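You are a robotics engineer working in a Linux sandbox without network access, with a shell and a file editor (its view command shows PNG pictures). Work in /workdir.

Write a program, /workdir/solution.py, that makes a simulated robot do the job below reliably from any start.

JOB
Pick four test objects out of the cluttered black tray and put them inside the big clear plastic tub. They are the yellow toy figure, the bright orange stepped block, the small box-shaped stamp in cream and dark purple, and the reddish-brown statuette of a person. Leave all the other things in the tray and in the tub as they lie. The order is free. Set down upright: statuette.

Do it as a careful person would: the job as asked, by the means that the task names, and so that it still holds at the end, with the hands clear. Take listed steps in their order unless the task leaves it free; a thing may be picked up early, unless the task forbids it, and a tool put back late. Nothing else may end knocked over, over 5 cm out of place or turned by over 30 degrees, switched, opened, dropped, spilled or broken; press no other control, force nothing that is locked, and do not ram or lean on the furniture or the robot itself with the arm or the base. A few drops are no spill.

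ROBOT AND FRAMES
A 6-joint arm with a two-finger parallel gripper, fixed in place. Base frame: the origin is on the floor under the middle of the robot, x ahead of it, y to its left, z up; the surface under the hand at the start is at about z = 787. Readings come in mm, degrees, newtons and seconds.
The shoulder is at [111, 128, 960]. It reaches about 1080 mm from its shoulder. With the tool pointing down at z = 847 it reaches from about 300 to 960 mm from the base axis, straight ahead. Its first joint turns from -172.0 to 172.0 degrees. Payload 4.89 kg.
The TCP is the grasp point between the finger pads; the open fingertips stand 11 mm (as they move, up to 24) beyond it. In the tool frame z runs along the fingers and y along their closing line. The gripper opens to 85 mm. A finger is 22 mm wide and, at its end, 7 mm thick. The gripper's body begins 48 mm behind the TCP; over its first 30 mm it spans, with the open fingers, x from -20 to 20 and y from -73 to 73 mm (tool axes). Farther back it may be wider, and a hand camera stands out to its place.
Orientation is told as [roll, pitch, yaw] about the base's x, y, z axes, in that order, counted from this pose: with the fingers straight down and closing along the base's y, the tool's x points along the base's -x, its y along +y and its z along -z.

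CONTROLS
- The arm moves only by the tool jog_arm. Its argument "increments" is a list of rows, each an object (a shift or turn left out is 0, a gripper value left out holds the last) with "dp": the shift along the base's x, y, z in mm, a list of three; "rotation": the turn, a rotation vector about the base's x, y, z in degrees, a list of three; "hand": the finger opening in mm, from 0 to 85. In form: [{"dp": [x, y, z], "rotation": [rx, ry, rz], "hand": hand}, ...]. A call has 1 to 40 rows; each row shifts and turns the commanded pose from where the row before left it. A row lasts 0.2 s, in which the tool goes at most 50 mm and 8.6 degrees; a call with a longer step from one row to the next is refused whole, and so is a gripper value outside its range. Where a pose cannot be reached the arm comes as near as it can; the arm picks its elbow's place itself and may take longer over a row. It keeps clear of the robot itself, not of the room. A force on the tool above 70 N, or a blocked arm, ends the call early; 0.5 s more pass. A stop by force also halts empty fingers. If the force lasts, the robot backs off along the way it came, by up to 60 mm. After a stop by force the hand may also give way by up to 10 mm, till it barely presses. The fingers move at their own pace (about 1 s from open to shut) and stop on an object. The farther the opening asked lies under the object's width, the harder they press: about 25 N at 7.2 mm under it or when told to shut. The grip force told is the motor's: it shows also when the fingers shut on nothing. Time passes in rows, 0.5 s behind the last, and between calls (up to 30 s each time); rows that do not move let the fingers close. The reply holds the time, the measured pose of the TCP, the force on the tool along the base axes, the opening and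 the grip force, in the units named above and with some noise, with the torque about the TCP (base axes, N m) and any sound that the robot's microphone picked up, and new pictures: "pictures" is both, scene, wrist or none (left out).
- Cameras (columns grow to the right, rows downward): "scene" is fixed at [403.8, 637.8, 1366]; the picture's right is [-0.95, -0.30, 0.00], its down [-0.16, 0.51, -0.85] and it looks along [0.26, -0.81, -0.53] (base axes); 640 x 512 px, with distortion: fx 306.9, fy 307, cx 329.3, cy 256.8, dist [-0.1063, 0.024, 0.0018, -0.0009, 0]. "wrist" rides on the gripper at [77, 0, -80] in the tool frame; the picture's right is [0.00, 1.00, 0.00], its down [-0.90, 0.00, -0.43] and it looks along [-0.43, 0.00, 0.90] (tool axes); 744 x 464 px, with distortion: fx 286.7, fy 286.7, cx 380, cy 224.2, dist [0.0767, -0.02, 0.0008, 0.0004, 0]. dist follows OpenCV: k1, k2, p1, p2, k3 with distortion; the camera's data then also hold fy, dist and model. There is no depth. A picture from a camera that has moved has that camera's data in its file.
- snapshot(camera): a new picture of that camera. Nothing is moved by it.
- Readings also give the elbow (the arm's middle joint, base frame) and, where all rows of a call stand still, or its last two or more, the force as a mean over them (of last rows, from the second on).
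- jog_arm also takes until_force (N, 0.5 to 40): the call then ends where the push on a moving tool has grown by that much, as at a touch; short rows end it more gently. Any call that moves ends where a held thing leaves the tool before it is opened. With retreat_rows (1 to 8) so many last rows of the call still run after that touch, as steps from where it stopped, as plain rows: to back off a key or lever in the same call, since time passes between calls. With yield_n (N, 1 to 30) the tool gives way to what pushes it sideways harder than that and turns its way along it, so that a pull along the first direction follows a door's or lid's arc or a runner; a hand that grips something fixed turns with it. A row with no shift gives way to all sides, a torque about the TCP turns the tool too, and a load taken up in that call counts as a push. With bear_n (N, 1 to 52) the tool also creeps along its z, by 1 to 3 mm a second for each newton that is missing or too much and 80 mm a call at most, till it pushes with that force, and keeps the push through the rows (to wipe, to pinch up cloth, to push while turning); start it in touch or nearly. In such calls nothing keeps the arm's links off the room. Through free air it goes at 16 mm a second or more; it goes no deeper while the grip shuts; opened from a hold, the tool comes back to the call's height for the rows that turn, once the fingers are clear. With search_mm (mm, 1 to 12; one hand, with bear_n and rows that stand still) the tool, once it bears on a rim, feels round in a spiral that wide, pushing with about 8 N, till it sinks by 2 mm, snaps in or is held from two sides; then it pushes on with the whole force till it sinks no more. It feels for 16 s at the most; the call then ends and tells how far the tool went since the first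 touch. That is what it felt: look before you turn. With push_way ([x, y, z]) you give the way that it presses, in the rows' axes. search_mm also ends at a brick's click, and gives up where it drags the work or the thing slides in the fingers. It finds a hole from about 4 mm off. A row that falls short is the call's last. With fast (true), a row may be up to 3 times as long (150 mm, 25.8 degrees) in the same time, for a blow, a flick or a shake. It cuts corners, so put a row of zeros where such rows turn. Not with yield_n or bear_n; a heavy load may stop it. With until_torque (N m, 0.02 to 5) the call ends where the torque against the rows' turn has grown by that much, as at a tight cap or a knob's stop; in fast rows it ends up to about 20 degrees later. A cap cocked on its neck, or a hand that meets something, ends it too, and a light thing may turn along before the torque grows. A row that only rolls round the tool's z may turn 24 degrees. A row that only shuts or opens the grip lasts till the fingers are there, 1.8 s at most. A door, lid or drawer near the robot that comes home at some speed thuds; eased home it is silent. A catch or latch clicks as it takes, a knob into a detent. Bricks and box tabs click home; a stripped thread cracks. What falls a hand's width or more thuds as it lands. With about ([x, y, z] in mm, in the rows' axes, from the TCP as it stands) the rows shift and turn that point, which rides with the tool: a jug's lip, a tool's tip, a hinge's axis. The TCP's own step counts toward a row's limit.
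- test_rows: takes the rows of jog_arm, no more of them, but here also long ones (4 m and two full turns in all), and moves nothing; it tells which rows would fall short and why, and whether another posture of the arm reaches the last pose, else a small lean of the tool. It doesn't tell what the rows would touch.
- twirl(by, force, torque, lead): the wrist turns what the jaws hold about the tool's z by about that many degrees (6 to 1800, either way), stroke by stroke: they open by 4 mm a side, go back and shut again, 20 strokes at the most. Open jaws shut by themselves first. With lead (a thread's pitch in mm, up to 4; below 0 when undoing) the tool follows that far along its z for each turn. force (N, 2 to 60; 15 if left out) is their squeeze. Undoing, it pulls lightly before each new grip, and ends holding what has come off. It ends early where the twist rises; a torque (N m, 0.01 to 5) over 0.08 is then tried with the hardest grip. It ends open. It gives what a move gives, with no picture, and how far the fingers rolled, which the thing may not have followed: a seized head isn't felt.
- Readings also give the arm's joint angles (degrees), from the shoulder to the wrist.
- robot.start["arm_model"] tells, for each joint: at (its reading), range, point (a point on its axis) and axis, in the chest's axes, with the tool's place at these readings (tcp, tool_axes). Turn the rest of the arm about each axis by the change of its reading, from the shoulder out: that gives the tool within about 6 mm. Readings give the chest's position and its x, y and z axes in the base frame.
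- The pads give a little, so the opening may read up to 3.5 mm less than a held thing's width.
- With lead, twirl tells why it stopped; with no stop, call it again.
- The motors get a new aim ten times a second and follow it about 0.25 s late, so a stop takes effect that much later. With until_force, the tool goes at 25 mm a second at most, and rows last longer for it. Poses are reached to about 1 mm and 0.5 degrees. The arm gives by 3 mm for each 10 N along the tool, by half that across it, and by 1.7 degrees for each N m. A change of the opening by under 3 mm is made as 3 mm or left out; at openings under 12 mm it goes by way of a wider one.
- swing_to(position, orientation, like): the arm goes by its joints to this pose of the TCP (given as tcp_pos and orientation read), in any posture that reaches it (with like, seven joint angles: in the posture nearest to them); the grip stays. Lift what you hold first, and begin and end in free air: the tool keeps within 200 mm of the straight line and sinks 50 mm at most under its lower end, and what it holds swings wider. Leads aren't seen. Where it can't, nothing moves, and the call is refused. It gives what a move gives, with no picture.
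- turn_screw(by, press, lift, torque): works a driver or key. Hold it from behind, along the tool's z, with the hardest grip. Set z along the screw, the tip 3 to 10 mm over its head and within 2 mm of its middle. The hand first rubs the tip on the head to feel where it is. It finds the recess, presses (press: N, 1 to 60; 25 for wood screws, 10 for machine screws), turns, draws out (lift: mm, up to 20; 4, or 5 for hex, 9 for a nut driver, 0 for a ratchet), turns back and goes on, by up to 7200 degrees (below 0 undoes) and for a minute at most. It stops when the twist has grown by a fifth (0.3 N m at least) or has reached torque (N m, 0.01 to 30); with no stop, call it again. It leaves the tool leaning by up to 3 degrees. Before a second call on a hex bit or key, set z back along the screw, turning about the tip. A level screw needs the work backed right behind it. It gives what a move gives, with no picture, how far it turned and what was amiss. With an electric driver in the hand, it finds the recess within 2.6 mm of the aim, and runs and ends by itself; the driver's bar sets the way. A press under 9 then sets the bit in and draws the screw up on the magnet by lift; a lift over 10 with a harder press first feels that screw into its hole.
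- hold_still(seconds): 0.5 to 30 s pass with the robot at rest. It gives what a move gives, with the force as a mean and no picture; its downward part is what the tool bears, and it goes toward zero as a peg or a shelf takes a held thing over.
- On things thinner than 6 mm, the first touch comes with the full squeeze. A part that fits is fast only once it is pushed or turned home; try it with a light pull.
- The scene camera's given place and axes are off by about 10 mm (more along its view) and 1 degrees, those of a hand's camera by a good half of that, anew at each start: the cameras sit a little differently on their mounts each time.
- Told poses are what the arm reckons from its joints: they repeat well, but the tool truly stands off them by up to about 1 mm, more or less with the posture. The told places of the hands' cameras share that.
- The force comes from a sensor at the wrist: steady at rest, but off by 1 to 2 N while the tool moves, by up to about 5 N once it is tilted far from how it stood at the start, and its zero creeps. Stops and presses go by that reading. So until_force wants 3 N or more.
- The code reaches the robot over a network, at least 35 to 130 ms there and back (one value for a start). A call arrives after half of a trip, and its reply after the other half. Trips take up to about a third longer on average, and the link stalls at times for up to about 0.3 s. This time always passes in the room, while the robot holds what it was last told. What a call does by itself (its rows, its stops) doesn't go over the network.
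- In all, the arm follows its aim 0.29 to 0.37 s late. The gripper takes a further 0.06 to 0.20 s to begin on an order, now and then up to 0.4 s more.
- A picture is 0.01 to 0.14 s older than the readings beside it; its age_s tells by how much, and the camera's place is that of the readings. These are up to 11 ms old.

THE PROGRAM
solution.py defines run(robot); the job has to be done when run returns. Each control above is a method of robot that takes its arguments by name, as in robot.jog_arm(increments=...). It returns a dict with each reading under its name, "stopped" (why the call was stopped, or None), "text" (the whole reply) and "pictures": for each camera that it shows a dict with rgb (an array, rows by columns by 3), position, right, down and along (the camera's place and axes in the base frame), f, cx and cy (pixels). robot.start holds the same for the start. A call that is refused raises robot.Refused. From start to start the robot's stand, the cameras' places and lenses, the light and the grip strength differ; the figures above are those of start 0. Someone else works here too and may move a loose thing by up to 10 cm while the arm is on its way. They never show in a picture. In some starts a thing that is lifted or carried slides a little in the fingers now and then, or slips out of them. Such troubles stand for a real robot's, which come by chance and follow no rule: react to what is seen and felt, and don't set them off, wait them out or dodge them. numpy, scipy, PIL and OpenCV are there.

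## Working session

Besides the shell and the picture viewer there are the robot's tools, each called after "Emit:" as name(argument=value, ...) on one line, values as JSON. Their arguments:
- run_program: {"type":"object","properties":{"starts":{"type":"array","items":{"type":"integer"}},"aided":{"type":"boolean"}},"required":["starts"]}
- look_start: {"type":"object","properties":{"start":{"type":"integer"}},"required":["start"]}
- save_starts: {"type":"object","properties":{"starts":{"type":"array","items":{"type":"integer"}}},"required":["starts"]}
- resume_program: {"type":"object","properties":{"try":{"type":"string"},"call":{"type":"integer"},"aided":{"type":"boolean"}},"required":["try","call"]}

Start 0 reads:
clock: 0.0
tcp_pos: [558.4, -52.7, 1185.7]
orientation: [0.1, 0.0, -0.2]
contact_force: [0.0, 0.0, 0.0]
moment: [0.0, 0.0, 0.0]
finger_gap: 85.3
grip_force: 0.0
joint angles: [-21.6, -0.9, 0.0, 84.7, 83.7, 89.9, -21.3]
elbow: [55.9, 9.0, 1385.1]
chest position: [-0.0, -0.0, 959.9]
chest axes: [[1.0, 0.0, 0.0], [0.0, 1.0, 0.0], [0.0, 0.0, 1.0]]
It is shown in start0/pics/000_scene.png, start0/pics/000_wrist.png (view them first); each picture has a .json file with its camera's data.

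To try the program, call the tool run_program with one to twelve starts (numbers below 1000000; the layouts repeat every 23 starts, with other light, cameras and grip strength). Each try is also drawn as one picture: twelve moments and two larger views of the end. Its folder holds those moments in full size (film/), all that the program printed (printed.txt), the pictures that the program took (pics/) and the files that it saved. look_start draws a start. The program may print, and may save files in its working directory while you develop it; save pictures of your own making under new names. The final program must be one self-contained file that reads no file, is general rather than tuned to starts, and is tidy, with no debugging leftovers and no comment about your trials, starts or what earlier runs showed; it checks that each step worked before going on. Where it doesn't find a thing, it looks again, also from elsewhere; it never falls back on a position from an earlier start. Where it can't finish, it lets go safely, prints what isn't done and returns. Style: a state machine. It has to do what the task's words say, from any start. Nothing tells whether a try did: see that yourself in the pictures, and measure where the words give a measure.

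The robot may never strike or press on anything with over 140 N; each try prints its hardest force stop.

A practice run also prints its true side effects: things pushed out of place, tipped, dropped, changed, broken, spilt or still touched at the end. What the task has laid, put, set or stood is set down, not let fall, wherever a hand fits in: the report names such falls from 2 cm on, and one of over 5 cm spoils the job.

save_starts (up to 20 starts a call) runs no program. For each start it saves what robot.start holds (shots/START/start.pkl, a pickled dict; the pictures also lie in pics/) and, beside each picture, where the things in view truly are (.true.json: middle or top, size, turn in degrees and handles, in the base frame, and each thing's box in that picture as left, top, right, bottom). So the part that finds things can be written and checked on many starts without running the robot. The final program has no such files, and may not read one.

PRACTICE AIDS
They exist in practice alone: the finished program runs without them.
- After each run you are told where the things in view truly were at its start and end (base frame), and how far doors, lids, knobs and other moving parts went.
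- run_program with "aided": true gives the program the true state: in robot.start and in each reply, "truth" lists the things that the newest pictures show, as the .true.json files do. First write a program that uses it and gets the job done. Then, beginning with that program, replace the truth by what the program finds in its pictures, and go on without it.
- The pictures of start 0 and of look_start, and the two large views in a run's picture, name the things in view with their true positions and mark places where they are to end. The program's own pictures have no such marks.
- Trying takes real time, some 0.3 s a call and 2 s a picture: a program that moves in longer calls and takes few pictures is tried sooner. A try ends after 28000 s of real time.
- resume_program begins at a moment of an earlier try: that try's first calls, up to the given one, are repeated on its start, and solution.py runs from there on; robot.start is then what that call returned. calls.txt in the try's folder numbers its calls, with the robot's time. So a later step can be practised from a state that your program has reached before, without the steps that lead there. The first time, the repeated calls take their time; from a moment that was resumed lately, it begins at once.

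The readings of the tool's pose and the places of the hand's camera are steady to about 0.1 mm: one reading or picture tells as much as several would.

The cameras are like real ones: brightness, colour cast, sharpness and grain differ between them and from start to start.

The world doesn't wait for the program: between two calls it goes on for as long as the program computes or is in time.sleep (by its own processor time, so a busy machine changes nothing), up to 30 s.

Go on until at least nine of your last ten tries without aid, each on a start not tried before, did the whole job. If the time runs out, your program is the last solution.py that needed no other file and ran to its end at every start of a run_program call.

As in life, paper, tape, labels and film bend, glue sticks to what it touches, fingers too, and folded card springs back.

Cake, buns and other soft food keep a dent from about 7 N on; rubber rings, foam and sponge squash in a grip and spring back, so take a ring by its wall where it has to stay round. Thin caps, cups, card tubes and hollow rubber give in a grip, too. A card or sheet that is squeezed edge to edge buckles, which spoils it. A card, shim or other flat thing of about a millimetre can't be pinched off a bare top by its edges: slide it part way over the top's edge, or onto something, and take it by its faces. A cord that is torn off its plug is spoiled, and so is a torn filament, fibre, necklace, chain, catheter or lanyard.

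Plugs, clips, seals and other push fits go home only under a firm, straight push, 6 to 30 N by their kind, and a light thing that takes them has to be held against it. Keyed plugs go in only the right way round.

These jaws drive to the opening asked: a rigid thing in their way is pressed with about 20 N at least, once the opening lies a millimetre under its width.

```bash
cd /workdir; ls -laR . | head -50; cat start0/pics/*.json; nproc; free -g; python3 -c "import cv2, numpy, scipy; print(cv2.__version__, numpy.__version__, scipy.__version__)"; pip list 2>/dev/null
```

```text
.:
total 16
drwxr-xr-x  4 agent agent 4096 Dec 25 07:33 .
drwxr-xr-x 22 root  root  4096 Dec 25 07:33 ..
drwxr-xr-x  2 agent agent 4096 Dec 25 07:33 pics
drwxr-xr-x  3 agent agent 4096 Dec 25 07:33 start0

./pics:
total 8
drwxr-xr-x 2 agent agent 4096 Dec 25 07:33 .
drwxr-xr-x 4 agent agent 4096 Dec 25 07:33 ..

./start0:
total 12
drwxr-xr-x 3 agent agent 4096 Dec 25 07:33 .
drwxr-xr-x 4 agent agent 4096 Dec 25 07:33 ..
drwxr-xr-x 2 agent agent 4096 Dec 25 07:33 pics

./start0/pics:
total 844
drwxr-xr-x 2 agent agent   4096 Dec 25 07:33 .
drwxr-xr-x 3 agent agent   4096 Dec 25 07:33 ..
-rw-r--r-- 1 agent agent    273 Jan  1  1970 000_scene.json
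-rw-r--r-- 1 agent agent 429415 Jan  1  1970 000_scene.png
-rw-r--r-- 1 agent agent    268 Jan  1  1970 000_wrist.json
-rw-r--r-- 1 agent agent 414001 Jan  1  1970 000_wrist.png
{"position": [403.8, 637.8, 1366.0], "right": [-0.9525, -0.3044, 0.0], "down": [-0.1617, 0.506, -0.8472], "along": [0.2579, -0.807, -0.5312], "f": 306.9, "cx": 329.3, "cy": 256.8, "fy": 307.0, "dist": [-0.1063, 0.024, 0.0018, -0.0009, 0], "model": "radial", "age_s": 0.085}{"position": [482.2, -52.2, 1267.1], "right": [0.0037, 1.0, 0.0036], "down": [0.9026, -0.005, 0.4303], "along": [0.4303, 0.0017, -0.9026], "f": 286.7, "cx": 380.0, "cy": 224.2, "fy": 286.7, "dist": [0.0767, -0.02, 0.0008, 0.0004, 0], "model": "radial", "age_s": 0.027}2
               total        used        free      shared  buff/cache   available
Mem:               3           0           3           0           0           3
Swap:              0           0           0
4.12.0 2.3.5 1.16.1
```

View /workdir/start0/pics/000_scene.png

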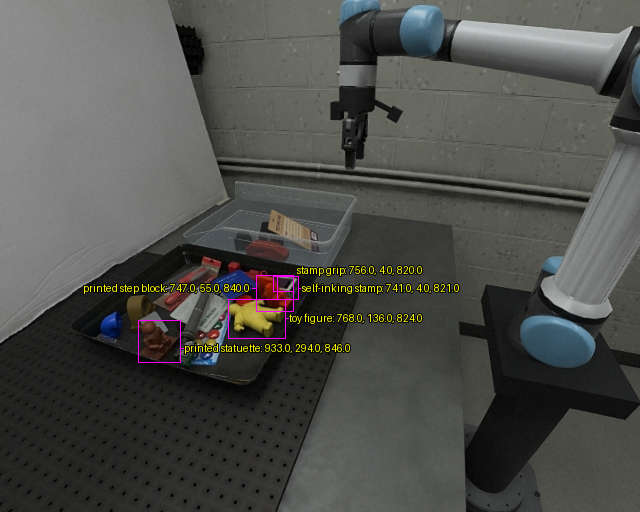

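View /workdir/start0/pics/000_wrist.png

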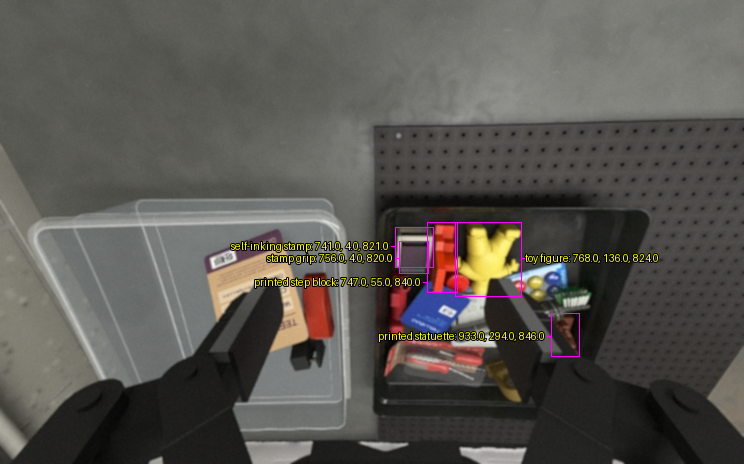

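Emit:
save_starts(starts=[0,1,2,3,4,5,6,7,8,9,10,11,12,13,14,15,16,17,18,19])

```text
shots/0: start.pkl, pics/000_scene.true.json, pics/000_wrist.true.json
shots/1: start.pkl, pics/000_scene.true.json, pics/000_wrist.true.json
shots/2: start.pkl, pics/000_scene.true.json, pics/000_wrist.true.json
shots/3: start.pkl, pics/000_scene.true.json, pics/000_wrist.true.json
shots/4: start.pkl, pics/000_scene.true.json, pics/000_wrist.true.json
shots/5: start.pkl, pics/000_scene.true.json, pics/000_wrist.true.json
shots/6: start.pkl, pics/000_scene.true.json, pics/000_wrist.true.json
shots/7: start.pkl, pics/000_scene.true.json, pics/000_wrist.true.json
shots/8: start.pkl, pics/000_scene.true.json, pics/000_wrist.true.json
shots/9: start.pkl, pics/000_scene.true.json, pics/000_wrist.true.json
shots/10: start.pkl, pics/000_scene.true.json, pics/000_wrist.true.json
shots/11: start.pkl, pics/000_scene.true.json, pics/000_wrist.true.json
shots/12: start.pkl, pics/000_scene.true.json, pics/000_wrist.true.json
shots/13: start.pkl, pics/000_scene.true.json, pics/000_wrist.true.json
shots/14: start.pkl, pics/000_scene.true.json, pics/000_wrist.true.json
shots/15: start.pkl, pics/000_scene.true.json, pics/000_wrist.true.json
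shots/16: start.pkl, pics/000_scene.true.json, pics/000_wrist.true.json
shots/17: start.pkl, pics/000_scene.true.json, pics/000_wrist.true.json
shots/18: start.pkl, pics/000_scene.true.json, pics/000_wrist.true.json
shots/19: start.pkl, pics/000_scene.true.json, pics/000_wrist.true.json
```

Emit:
save_starts(starts=[20,21,22,23,24,25])

```text
shots/20: start.pkl, pics/000_scene.true.json, pics/000_wrist.true.json
shots/21: start.pkl, pics/000_scene.true.json, pics/000_wrist.true.json
shots/22: start.pkl, pics/000_scene.true.json, pics/000_wrist.true.json
shots/23: start.pkl, pics/000_scene.true.json, pics/000_wrist.true.json
shots/24: start.pkl, pics/000_scene.true.json, pics/000_wrist.true.json
shots/25: start.pkl, pics/000_scene.true.json, pics/000_wrist.true.json
```

```bash
cd /workdir; ls shots/0 shots/0/pics; cat shots/0/pics/000_scene.true.json; echo; cat shots/0/pics/000_wrist.true.json; echo; python3 -c "
import pickle
d=pickle.load(open('shots/0/start.pkl','rb'))
for k,v in d.items():
    if k=='pictures':
        for c,p in v.items():
            print(c,{a:(b if a!='rgb' else b.shape) for a,b in p.items()})
    else: print(k,repr(v))
"; python3 -V; which gcc g++ cc clang; python3 -c "import torch" ; python3 -c "import sklearn"; python3 -c "import matplotlib"; python3 -c "import numba"; python3 -c "import skimage"
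```

```text
shots/0:
pics
start.pkl

shots/0/pics:
000_scene.json
000_scene.png
000_scene.true.json
000_wrist.json
000_wrist.png
000_wrist.true.json
{"time_s": 0.0, "things": [{"name": "toy figure", "centre": [768.0, 136.0, 824.0], "size": [119.0, 143.0, 42.0], "yaw": -93.0, "tilt": 0, "foot_top_z": [803.0, 844.0], "box": [228, 299, 285, 338]}, {"name": "printed step block", "centre": [747.0, 55.0, 840.0], "size": [33.0, 98.0, 75.0], "yaw": -94.0, "tilt": 0, "foot_top_z": [803.0, 878.0], "box": [256, 275, 293, 311]}, {"name": "self-inking stamp", "centre": [741.0, 4.0, 821.0], "size": [60.0, 36.0, 66.0], "yaw": 89.0, "tilt": 92, "foot_top_z": [802.0, 840.0], "box": [277, 276, 298, 299]}, {"name": "printed statuette", "centre": [933.0, 294.0, 846.0], "size": [69.0, 57.0, 87.0], "yaw": -90.0, "tilt": 0, "foot_top_z": [803.0, 890.0], "box": [138, 320, 180, 362]}, {"name": "stamp grip", "centre": [756.0, 4.0, 820.0], "handles": [[787.0, 3.0, 819.0]], "moves": "slides", "axis": [-1.0, 0.01, 0.04], "now": -0.0, "shut_open": [0.0, 11.0], "box": [273, 276, 293, 291]}]}
{"time_s": 0.0, "things": [{"name": "toy figure", "centre": [768.0, 136.0, 824.0], "size": [119.0, 143.0, 42.0], "yaw": -93.0, "tilt": 0, "foot_top_z": [803.0, 844.0], "box": [455, 222, 521, 296]}, {"name": "printed step block", "centre": [747.0, 55.0, 840.0], "size": [33.0, 98.0, 75.0], "yaw": -94.0, "tilt": 0, "foot_top_z": [803.0, 878.0], "box": [427, 222, 457, 292]}, {"name": "self-inking stamp", "centre": [741.0, 4.0, 821.0], "size": [60.0, 36.0, 66.0], "yaw": 89.0, "tilt": 92, "foot_top_z": [802.0, 840.0], "box": [395, 227, 433, 267]}, {"name": "printed statuette", "centre": [933.0, 294.0, 846.0], "size": [69.0, 57.0, 87.0], "yaw": -90.0, "tilt": 0, "foot_top_z": [803.0, 890.0], "box": [551, 313, 579, 356]},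 {"name": "stamp grip", "centre": [756.0, 4.0, 820.0], "handles": [[787.0, 3.0, 819.0]], "moves": "slides", "axis": [-1.0, 0.01, 0.04], "now": -0.0, "shut_open": [0.0, 11.0], "box": [399, 241, 428, 273]}]}
stopped None
text 'clock: 0.0\ntcp_pos: [558.4, -52.7, 1185.7]\norientation: [0.1, 0.0, -0.2]\ncontact_force: [0.0, 0.0, 0.0]\nmoment: [0.0, 0.0, 0.0]\nfinger_gap: 85.3\ngrip_force: 0.0\njoint angles: [-21.6, -0.9, 0.0, 84.7, 83.7, 89.9, -21.3]\nelbow: [55.9, 9.0, 1385.1]\nchest position: [-0.0, -0.0, 959.9]\nchest axes: [[1.0, 0.0, 0.0], [0.0, 1.0, 0.0], [0.0, 0.0, 1.0]]'
clock 0.0
tcp_pos [558.4, -52.7, 1185.7]
orientation [0.1, 0.0, -0.2]
contact_force [0.0, 0.0, 0.0]
moment [0.0, 0.0, 0.0]
finger_gap 85.3
grip_force 0.0
joint angles [-21.6, -0.9, 0.0, 84.7, 83.7, 89.9, -21.3]
elbow [55.9, 9.0, 1385.1]
chest position [-0.0, -0.0, 959.9]
chest axes [[1.0, 0.0, 0.0], [0.0, 1.0, 0.0], [0.0, 0.0, 1.0]]
scene {'position': array([ 403.8,  637.8, 1366. ]), 'right': array([-0.9525, -0.3044,  0.    ]), 'down': array([-0.1617,  0.506 , -0.8472]), 'along': array([ 0.2579, -0.807 , -0.5312]), 'f': 306.9, 'cx': 329.3, 'cy': 256.8, 'fy': 307.0, 'dist': array([-0.1063,  0.024 ,  0.0018, -0.0009,  0.    ]), 'model': 'radial', 'age_s': 0.085, 'rgb': (512, 640, 3)}
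wrist {'position': array([ 482.2,  -52.2, 1267.1]), 'right': array([0.0037, 1.    , 0.0036]), 'down': array([ 0.9026, -0.005 ,  0.4303]), 'along': array([ 0.4303,  0.0017, -0.9026]), 'f': 286.7, 'cx': 380.0, 'cy': 224.2, 'fy': 286.7, 'dist': array([ 0.0767, -0.02  ,  0.0008,  0.0004,  0.    ]), 'model': 'radial', 'age_s': 0.027, 'rgb': (464, 744, 3)}
arm_model {'at': [-21.58, -0.94, 0.0, 84.66, 83.74, 89.94, -21.34], 'range': [[-170.0, 170.0], [-95.0, 112.0], [0.0, 0.0], [2.0, 164.0], [-66.0, 273.0], [-170.0, 170.0], [-175.0, 175.0]], 'point': [[60.0, 0.0, 0.0], [110.8, 128.3, 0.0], [110.8, 128.3, 0.0], [56.1, 9.1, 424.9], [418.4, -134.3, 467.8], [465.1, -16.2, 467.8], [558.2, -52.9, 367.8]], 'axis': [[0.0, 0.0, 1.0], [0.3678, 0.9299, 0.0], [0.0, 0.0, 0.0], [0.3678, 0.9299, 0.0], [-0.3678, -0.9299, 0.0], [-0.9299, 0.3678, -0.0002], [0.0006, 0.0009, -1.0]], 'slides': [False, False, False, False, False, False, False], 'tcp': [558.3, -52.7, 225.8], 'tool_axes': [[-1.0, 0.0042, -0.0006], [0.0042, 1.0, 0.0009], [0.0006, 0.0009, -1.0]]}
Python 3.13.15which: no gcc in (/usr/local/sbin:/usr/local/bin:/usr/sbin:/usr/bin:/sbin:/bin)
which: no g++ in (/usr/local/sbin:/usr/local/bin:/usr/sbin:/usr/bin:/sbin:/bin)
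which: no cc in (/usr/local/sbin:/usr/local/bin:/usr/sbin:/usr/bin:/sbin:/bin)
which: no clang in (/usr/local/sbin:/usr/local/bin:/usr/sbin:/usr/bin:/sbin:/bin)
Traceback (most recent call last):
  File "<string>", line 1, in <module>
    import torch
ModuleNotFoundError: No module named 'torch'
Traceback (most recent call last):
  File "<string>", line 1, in <module>
    import sklearn
ModuleNotFoundError: No module named 'sklearn'
Traceback (most recent call last):
  File "<string>", line 1, in <module>
    import matplotlib
ModuleNotFoundError: No module named 'matplotlib'
Traceback (most recent call last):
  File "<string>", line 1, in <module>
    import numba
ModuleNotFoundError: No module named 'numba'
Traceback (most recent call last):
  File "<string>", line 1, in <module>
    import skimage
ModuleNotFoundError: No module named 'skimage'
```

```bash
cd /workdir; mkdir -p dev; cat > dev/ov.py <<'E'
import pickle,json,cv2,numpy as np
for s in range(26):
    d=pickle.load(open(f'shots/{s}/start.pkl','rb'))
    t={x['name']:x for c in ('scene','wrist') for x in json.load(open(f'shots/{s}/pics/000_{c}.true.json'))['things']}
    print(s,d['tcp_pos'],d['orientation'],d['chest position'],d['arm_model']['point'][1], d['pictures']['scene']['position'], d['pictures']['wrist']['f'])
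    for n in sorted(t):
        x=t[n]
        print('    ',n,x['centre'],x.get('size'),x.get('yaw'),x.get('tilt'),x.get('foot_top_z'),x.get('axis',''))
for k in range(3):
    ims=[]
    for s in range(k*9,k*9+9):
        if s<26:
            im=cv2.imread(f'shots/{s}/pics/000_wrist.png')
            cv2.putText(im,str(s),(10,30),0,1,(0,255,255),2)
        else: im=np.zeros((464,744,3),np.uint8)
        ims.append(cv2.resize(im,(744,464)))
    cv2.imwrite(f'dev/ovw{k}.png',np.vstack([np.hstack(ims[i*3:i*3+3]) for i in range(3)]))
E
python3 dev/ov.py
```

```text
0 [558.4, -52.7, 1185.7] [0.1, 0.0, -0.2] [-0.0, -0.0, 959.9] [110.8, 128.3, 0.0] [ 403.8  637.8 1366. ] 286.7
     printed statuette [933.0, 294.0, 846.0] [69.0, 57.0, 87.0] -90.0 0 [803.0, 890.0] 
     printed step block [747.0, 55.0, 840.0] [33.0, 98.0, 75.0] -94.0 0 [803.0, 878.0] 
     self-inking stamp [741.0, 4.0, 821.0] [60.0, 36.0, 66.0] 89.0 92 [802.0, 840.0] 
     stamp grip [756.0, 4.0, 820.0] None None None None [-1.0, 0.01, 0.04]
     toy figure [768.0, 136.0, 824.0] [119.0, 143.0, 42.0] -93.0 0 [803.0, 844.0] 
1 [540.0, 149.0, 1155.7] [0.0, 0.1, -0.1] [0.2, 0.1, 959.9] [55.7, 137.9, 0.0] [ 409.4  492.8 1364.7] 286.7
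     dish brush [831.0, 152.0, 841.0] [262.0, 141.0, 38.0] -71.0 17 [796.0, 886.0] 
     magnet pack [803.0, 154.0, 809.0] [203.0, 78.0, 12.0] -70.0 0 [803.0, 815.0] 
     printed statuette [883.0, 244.0, 846.0] [69.0, 57.0, 87.0] -90.0 0 [803.0, 890.0] 
     printed step block [697.0, 5.0, 840.0] [33.0, 98.0, 75.0] -94.0 0 [803.0, 878.0] 
     round tape measure [768.0, 41.0, 815.0] [45.0, 45.0, 24.0] -90.0 0 [803.0, 827.0] 
     self-inking stamp [691.0, -46.0, 821.0] [60.0, 36.0, 66.0] 89.0 92 [802.0, 840.0] 
     stamp grip [706.0, -47.0, 820.0] None None None None [-1.0, 0.02, 0.04]
     toy figure [718.0, 85.0, 824.0] [119.0, 143.0, 42.0] -93.0 0 [803.0, 844.0] 
2 [466.2, -233.2, 1218.8] [-0.1, -0.1, -0.1] [-0.1, -0.2, 960.0] [160.1, 95.0, 0.0] [ 408.3  641.  1525.3] 286.7
     printed statuette [883.0, 294.0, 846.0] [69.0, 57.0, 87.0] -90.0 0 [803.0, 890.0] 
     printed step block [697.0, 55.0, 840.0] [33.0, 98.0, 75.0] -94.0 0 [803.0, 878.0] 
     self-inking stamp [691.0, 4.0, 821.0] [60.0, 36.0, 66.0] 89.0 92 [802.0, 840.0] 
     toy figure [718.0, 136.0, 824.0] [119.0, 143.0, 42.0] -93.0 0 [803.0, 844.0] 
3 [449.8, 221.3, 1181.3] [0.0, -0.1, 0.0] [-0.1, -0.2, 960.0] [30.9, 134.9, 0.0] [ 407.3  637.7 1369.4] 286.7
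     printed statuette [933.0, 294.0, 846.0] [69.0, 57.0, 87.0] -90.0 0 [803.0, 890.0] 
     printed step block [747.0, 55.0, 840.0] [33.0, 98.0, 75.0] -94.0 0 [803.0, 878.0] 
     self-inking stamp [741.0, 4.0, 821.0] [60.0, 36.0, 66.0] 89.0 92 [802.0, 840.0] 
     toy figure [768.0, 136.0, 824.0] [119.0, 143.0, 42.0] -93.0 0 [803.0, 844.0] 
4 [461.6, -107.0, 1224.0] [-0.1, 0.0, 0.1] [-0.0, -0.0, 960.0] [136.5, 114.9, 0.0] [ 407.7  489.7 1526.1] 286.7
     printed statuette [883.0, 244.0, 846.0] [69.0, 57.0, 87.0] -90.0 0 [803.0, 890.0] 
     printed step block [697.0, 5.0, 840.0] [33.0, 98.0, 75.0] -94.0 0 [803.0, 878.0] 
     self-inking stamp [691.0, -46.0, 821.0] [60.0, 36.0, 66.0] 89.0 92 [802.0, 840.0] 
     toy figure [718.0, 86.0, 824.0] [119.0, 143.0, 42.0] -93.0 0 [803.0, 844.0] 
5 [510.3, -231.6, 1162.8] [-0.1, 0.0, 0.0] [0.0, 0.1, 960.0] [153.3, 101.7, 0.0] [ 404.4  637.2 1367.4] 286.7
     printed statuette [883.0, 294.0, 846.0] [69.0, 57.0, 87.0] -90.0 0 [803.0, 890.0] 
     printed step block [697.0, 55.0, 840.0] [33.0, 98.0, 75.0] -94.0 0 [803.0, 878.0] 
     self-inking stamp [691.0, 4.0, 821.0] [60.0, 36.0, 66.0] 89.0 92 [802.0, 840.0] 
     teether pack [782.0, -285.0, 835.0] [163.0, 203.0, 29.0] -68.0 33 [767.0, 903.0] 
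     toy figure [718.0, 135.0, 824.0] [119.0, 143.0, 42.0] -93.0 0 [803.0, 844.0] 
6 [537.9, 111.3, 1177.3] [0.0, -0.2, 0.0] [-0.0, -0.0, 960.0] [66.6, 137.8, 0.0] [ 407.2  639.2 1366.5] 286.7
     printed statuette [933.0, 294.0, 846.0] [69.0, 57.0, 87.0] -90.0 0 [803.0, 890.0] 
     printed step block [747.0, 55.0, 840.0] [33.0, 98.0, 75.0] -94.0 0 [803.0, 878.0] 
     self-inking stamp [741.0, 4.0, 821.0] [60.0, 36.0, 66.0] 89.0 92 [802.0, 840.0] 
     stamp grip [756.0, 3.0, 820.0] None None None None [-1.0, 0.02, 0.04]
     toy figure [768.0, 135.0, 824.0] [119.0, 143.0, 42.0] -93.0 0 [803.0, 844.0] 
7 [425.2, 142.1, 1211.7] [-0.1, 0.1, 0.0] [0.0, -0.0, 960.1] [56.9, 138.0, 0.0] [ 407.   639.9 1525.3] 286.7
     printed statuette [883.0, 244.0, 846.0] [69.0, 57.0, 87.0] -90.0 0 [803.0, 890.0] 
     printed step block [697.0, 5.0, 840.0] [33.0, 98.0, 75.0] -94.0 0 [803.0, 878.0] 
     self-inking stamp [691.0, -46.0, 821.0] [60.0, 36.0, 66.0] 89.0 92 [802.0, 840.0] 
     toy figure [718.0, 86.0, 824.0] [119.0, 143.0, 42.0] -93.0 0 [803.0, 844.0] 
8 [459.2, 158.1, 1194.9] [0.0, 0.0, 0.0] [0.1, 0.2, 960.0] [51.8, 137.8, 0.0] [ 402.8  637.6 1365.8] 286.7
     printed statuette [883.0, 294.0, 846.0] [69.0, 57.0, 87.0] -90.0 0 [803.0, 890.0] 
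     printed step block [697.0, 55.0, 840.0] [33.0, 98.0, 75.0] -94.0 0 [803.0, 878.0] 
     self-inking stamp [691.0, 4.0, 821.0] [60.0, 36.0, 66.0] 89.0 92 [802.0, 840.0] 
     toy figure [718.0, 136.0, 824.0] [119.0, 143.0, 42.0] -93.0 0 [803.0, 844.0] 
9 [427.2, -267.4, 1156.6] [0.0, 0.0, -0.1] [0.1, 0.1, 960.0] [170.5, 82.7, 0.0] [ 404.1  636.9 1367.6] 286.7
     printed statuette [933.0, 294.0, 846.0] [69.0, 57.0, 87.0] -90.0 0 [803.0, 890.0] 
     printed step block [747.0, 55.0, 840.0] [33.0, 98.0, 75.0] -94.0 0 [803.0, 878.0] 
     self-inking stamp [741.0, 4.0, 821.0] [60.0, 36.0, 66.0] 89.0 92 [802.0, 840.0] 
     toy figure [768.0, 135.0, 824.0] [119.0, 143.0, 42.0] -93.0 0 [803.0, 844.0] 
10 [494.9, -287.8, 1165.9] [-0.1, 0.0, 0.0] [0.0, -0.1, 960.1] [163.2, 91.7, 0.0] [ 406.8  488.2 1367.6] 286.7
     printed statuette [883.0, 244.0, 846.0] [69.0, 57.0, 87.0] -90.0 0 [803.0, 890.0] 
     printed step block [697.0, 5.0, 840.0] [33.0, 98.0, 75.0] -94.0 0 [803.0, 878.0] 
     self-inking stamp [691.0, -46.0, 821.0] [60.0, 36.0, 66.0] 89.0 92 [802.0, 840.0] 
     teether pack [783.0, -334.0, 835.0] [163.0, 203.0, 29.0] -68.0 33 [767.0, 903.0] 
     toy figure [718.0, 86.0, 824.0] [119.0, 143.0, 42.0] -93.0 0 [803.0, 844.0] 
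11 [386.4, 288.9, 1189.8] [-0.1, 0.0, -0.1] [-0.1, -0.1, 960.0] [4.7, 126.4, 0.0] [ 405.   636.9 1368.6] 286.7
     printed statuette [883.0, 294.0, 846.0] [69.0, 57.0, 87.0] -90.0 0 [803.0, 890.0] 
     printed step block [697.0, 55.0, 840.0] [33.0, 98.0, 75.0] -94.0 0 [803.0, 878.0] 
     self-inking stamp [691.0, 4.0, 821.0] [60.0, 36.0, 66.0] 89.0 92 [802.0, 840.0] 
     toy figure [718.0, 135.0, 824.0] [119.0, 143.0, 42.0] -93.0 0 [803.0, 844.0] 
12 [559.3, -39.3, 1161.8] [0.0, 0.0, 0.0] [0.0, -0.0, 960.0] [107.3, 129.7, 0.0] [ 403.5  487.2 1366.8] 286.7
     pipe connector [817.0, -70.0, 828.0] [36.0, 136.0, 49.0] -90.0 0 [803.0, 852.0] 
     printed statuette [883.0, 244.0, 846.0] [69.0, 57.0, 87.0] -90.0 0 [803.0, 890.0] 
     printed step block [697.0, 5.0, 840.0] [33.0, 98.0, 75.0] -94.0 0 [803.0, 878.0] 
     round tape measure [768.0, 41.0, 815.0] [45.0, 45.0, 24.0] -90.0 0 [803.0, 827.0] 
     self-inking stamp [691.0, -46.0, 821.0] [60.0, 36.0, 66.0] 89.0 92 [802.0, 840.0] 
     stamp grip [706.0, -47.0, 820.0] None None None None [-1.0, 0.02, 0.04]
     toy figure [718.0, 85.0, 824.0] [119.0, 143.0, 42.0] -93.0 0 [803.0, 844.0] 
     wall hook pack [820.0, -1.0, 821.0] [92.0, 110.0, 36.0] -119.0 0 [803.0, 838.0] 
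13 [560.3, -15.2, 1166.4] [-0.1, -0.1, 0.0] [0.1, 0.1, 959.9] [100.9, 131.8, 0.0] [ 409.4  640.1 1527.6] 286.7
     pipe connector [817.0, -20.0, 828.0] [36.0, 136.0, 49.0] -90.0 0 [803.0, 852.0] 
     printed statuette [883.0, 294.0, 846.0] [69.0, 57.0, 87.0] -90.0 0 [803.0, 890.0] 
     printed step block [697.0, 55.0, 840.0] [33.0, 98.0, 75.0] -94.0 0 [803.0, 878.0] 
     round tape measure [768.0, 91.0, 815.0] [45.0, 45.0, 24.0] -90.0 0 [803.0, 827.0] 
     self-inking stamp [691.0, 4.0, 821.0] [60.0, 36.0, 66.0] 89.0 92 [802.0, 840.0] 
     stamp grip [706.0, 4.0, 820.0] None None None None [-1.0, 0.01, 0.04]
     toy figure [718.0, 136.0, 824.0] [119.0, 143.0, 42.0] -93.0 0 [803.0, 844.0] 
     wall hook pack [820.0, 49.0, 821.0] [92.0, 110.0, 36.0] -119.0 0 [803.0, 838.0] 
14 [531.0, 44.7, 1170.7] [0.0, 0.0, 0.0] [0.0, 0.0, 959.9] [86.4, 135.5, 0.0] [ 404.9  636.9 1368.4] 286.7
     printed statuette [883.0, 294.0, 846.0] [69.0, 57.0, 87.0] -90.0 0 [803.0, 890.0] 
     printed step block [697.0, 55.0, 840.0] [33.0, 98.0, 75.0] -94.0 0 [803.0, 878.0] 
     round tape measure [768.0, 91.0, 815.0] [45.0, 45.0, 24.0] -90.0 0 [803.0, 827.0] 
     self-inking stamp [691.0, 4.0, 821.0] [60.0, 36.0, 66.0] 89.0 92 [802.0, 840.0] 
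     stamp grip [706.0, 4.0, 820.0] None None None None [-1.0, 0.01, 0.04]
     toy figure [718.0, 136.0, 824.0] [119.0, 143.0, 42.0] -93.0 0 [803.0, 844.0] 
15 [300.0, -380.4, 1226.2] [0.0, 0.0, 0.0] [0.1, 0.0, 959.9] [193.3, 35.6, 0.0] [ 401.8  638.  1525.1] 286.7
     printed statuette [883.0, 294.0, 846.0] [69.0, 57.0, 87.0] -90.0 0 [803.0, 890.0] 
     printed step block [697.0, 55.0, 840.0] [33.0, 98.0, 75.0] -94.0 0 [803.0, 878.0] 
     self-inking stamp [691.0, 4.0, 821.0] [60.0, 36.0, 66.0] 89.0 92 [802.0, 840.0] 
     toy figure [718.0, 135.0, 824.0] [119.0, 143.0, 42.0] -93.0 0 [803.0, 844.0] 
16 [498.9, 55.7, 1134.2] [0.0, 0.0, 0.0] [-0.0, 0.1, 959.9] [84.8, 135.7, 0.0] [ 405.7  636.8 1369.4] 286.7
     printed statuette [883.0, 294.0, 846.0] [69.0, 57.0, 87.0] -90.0 0 [803.0, 890.0] 
     printed step block [697.0, 55.0, 840.0] [33.0, 98.0, 75.0] -94.0 0 [803.0, 878.0] 
     round tape measure [768.0, 91.0, 815.0] [45.0, 45.0, 24.0] -90.0 0 [803.0, 827.0] 
     self-inking stamp [691.0, 4.0, 821.0] [60.0, 36.0, 66.0] 89.0 92 [802.0, 840.0] 
     stamp grip [706.0, 3.0, 820.0] None None None None [-1.0, 0.02, 0.04]
     toy figure [718.0, 135.0, 824.0] [119.0, 143.0, 42.0] -93.0 0 [803.0, 844.0] 
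17 [429.7, 219.9, 1178.1] [0.0, -0.1, 0.0] [-0.0, 0.1, 960.1] [29.8, 134.7, 0.0] [ 406.7  639.8 1365.2] 286.7
     printed statuette [883.0, 294.0, 846.0] [69.0, 57.0, 87.0] -90.0 0 [803.0, 890.0] 
     printed step block [697.0, 55.0, 840.0] [33.0, 98.0, 75.0] -94.0 0 [803.0, 878.0] 
     self-inking stamp [691.0, 4.0, 821.0] [60.0, 36.0, 66.0] 89.0 92 [802.0, 840.0] 
     toy figure [718.0, 136.0, 824.0] [119.0, 143.0, 42.0] -93.0 0 [803.0, 844.0] 
18 [374.3, -335.8, 1143.2] [0.0, 0.0, -0.1] [0.1, 0.2, 960.1] [183.9, 60.8, 0.0] [ 399.9  640.  1522.7] 286.7
     printed statuette [883.0, 294.0, 846.0] [69.0, 57.0, 87.0] -90.0 0 [803.0, 890.0] 
     printed step block [697.0, 55.0, 840.0] [33.0, 98.0, 75.0] -94.0 0 [803.0, 878.0] 
     self-inking stamp [691.0, 4.0, 821.0] [60.0, 36.0, 66.0] 89.0 92 [802.0, 840.0] 
     toy figure [718.0, 135.0, 824.0] [119.0, 143.0, 42.0] -93.0 0 [803.0, 844.0] 
19 [498.7, -32.5, 1216.9] [-0.1, 0.2, 0.0] [0.0, -0.2, 960.1] [111.4, 128.1, 0.0] [ 408.5  641.5 1524.9] 286.7
     printed statuette [883.0, 294.0, 846.0] [69.0, 57.0, 87.0] -90.0 0 [803.0, 890.0] 
     printed step block [697.0, 55.0, 840.0] [33.0, 98.0, 75.0] -94.0 0 [803.0, 878.0] 
     self-inking stamp [691.0, 4.0, 821.0] [60.0, 36.0, 66.0] 89.0 92 [802.0, 840.0] 
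     stamp grip [706.0, 3.0, 820.0] None None None None [-1.0, 0.02, 0.04]
     toy figure [718.0, 135.0, 824.0] [119.0, 143.0, 42.0] -93.0 0 [803.0, 844.0] 
20 [469.0, -301.2, 1131.8] [0.0, 0.0, -0.1] [-0.0, 0.1, 959.9] [168.3, 85.6, 0.0] [ 404.9  489.2 1364.6] 286.7
     printed statuette [883.0, 294.0, 846.0] [69.0, 57.0, 87.0] -90.0 0 [803.0, 890.0] 
     printed step block [697.0, 55.0, 840.0] [33.0, 98.0, 75.0] -94.0 0 [803.0, 878.0] 
     self-inking stamp [691.0, 4.0, 821.0] [60.0, 36.0, 66.0] 89.0 92 [802.0, 840.0] 
     teether pack [782.0, -285.0, 835.0] [163.0, 203.0, 29.0] -68.0 33 [767.0, 903.0] 
     toy figure [718.0, 135.0, 824.0] [119.0, 143.0, 42.0] -93.0 0 [803.0, 844.0] 
21 [463.9, 99.0, 1226.5] [0.0, -0.1, 0.0] [-0.0, 0.1, 960.0] [72.1, 137.5, 0.0] [ 404.4  637.8 1366.3] 286.7
     printed statuette [883.0, 294.0, 846.0] [69.0, 57.0, 87.0] -90.0 0 [803.0, 890.0] 
     printed step block [697.0, 55.0, 840.0] [33.0, 98.0, 75.0] -94.0 0 [803.0, 878.0] 
     self-inking stamp [691.0, 4.0, 821.0] [60.0, 36.0, 66.0] 89.0 92 [802.0, 840.0] 
     toy figure [718.0, 135.0, 824.0] [119.0, 143.0, 42.0] -93.0 0 [803.0, 844.0] 
22 [378.4, -474.4, 1145.5] [0.0, 0.0, 0.0] [0.1, 0.2, 960.1] [189.4, 47.9, 0.0] [ 405.3  639.  1525.1] 286.7
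     printed statuette [883.0, 294.0, 846.0] [69.0, 57.0, 87.0] -90.0 0 [803.0, 890.0] 
     printed step block [697.0, 55.0, 840.0] [33.0, 98.0, 75.0] -94.0 0 [803.0, 878.0] 
     self-inking stamp [691.0, 4.0, 821.0] [60.0, 36.0, 66.0] 89.0 92 [802.0, 840.0] 
     toy figure [718.0, 135.0, 824.0] [119.0, 143.0, 42.0] -93.0 0 [803.0, 844.0] 
23 [408.5, 198.1, 1132.5] [0.0, -0.2, 0.0] [0.2, -0.0, 960.0] [35.8, 135.9, 0.0] [ 405.6  639.1 1365.3] 286.7
     printed statuette [933.0, 294.0, 846.0] [69.0, 57.0, 87.0] -90.0 0 [803.0, 890.0] 
     printed step block [747.0, 55.0, 840.0] [33.0, 98.0, 75.0] -94.0 0 [803.0, 878.0] 
     self-inking stamp [741.0, 4.0, 821.0] [60.0, 36.0, 66.0] 89.0 92 [802.0, 840.0] 
     toy figure [768.0, 136.0, 824.0] [119.0, 143.0, 42.0] -93.0 0 [803.0, 844.0] 
24 [560.2, -17.7, 1155.7] [0.0, 0.0, 0.0] [-0.0, -0.1, 960.0] [101.6, 131.6, 0.0] [ 403.5  640.6 1522.8] 286.7
     pipe connector [817.0, -70.0, 828.0] [36.0, 136.0, 49.0] -90.0 0 [803.0, 852.0] 
     printed statuette [883.0, 244.0, 846.0] [69.0, 57.0, 87.0] -90.0 0 [803.0, 890.0] 
     printed step block [697.0, 5.0, 840.0] [33.0, 98.0, 75.0] -94.0 0 [803.0, 878.0] 
     round tape measure [768.0, 41.0, 815.0] [45.0, 45.0, 24.0] -90.0 0 [803.0, 827.0] 
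     self-inking stamp [691.0, -46.0, 821.0] [60.0, 36.0, 66.0] 89.0 92 [802.0, 840.0] 
     stamp grip [706.0, -46.0, 820.0] None None None None [-1.0, 0.01, 0.04]
     toy figure [718.0, 86.0, 824.0] [119.0, 143.0, 42.0] -93.0 0 [803.0, 844.0] 
     wall hook pack [820.0, -1.0, 821.0] [92.0, 110.0, 36.0] -119.0 0 [803.0, 838.0] 
25 [490.9, -247.6, 1146.7] [0.0, 0.0, -0.1] [-0.1, -0.1, 959.7] [158.5, 96.7, 0.0] [ 408.5  641.9 1524.5] 286.7
     printed statuette [883.0, 294.0, 846.0] [69.0, 57.0, 87.0] -90.0 0 [803.0, 890.0] 
     printed step block [697.0, 55.0, 840.0] [33.0, 98.0, 75.0] -94.0 0 [803.0, 878.0] 
     self-inking stamp [691.0, 4.0, 821.0] [60.0, 36.0, 66.0] 89.0 92 [802.0, 840.0] 
     teether pack [783.0, -284.0, 835.0] [163.0, 203.0, 29.0] -68.0 33 [767.0, 903.0] 
     toy figure [718.0, 136.0, 824.0] [119.0, 143.0, 42.0] -93.0 0 [803.0, 844.0] 
```

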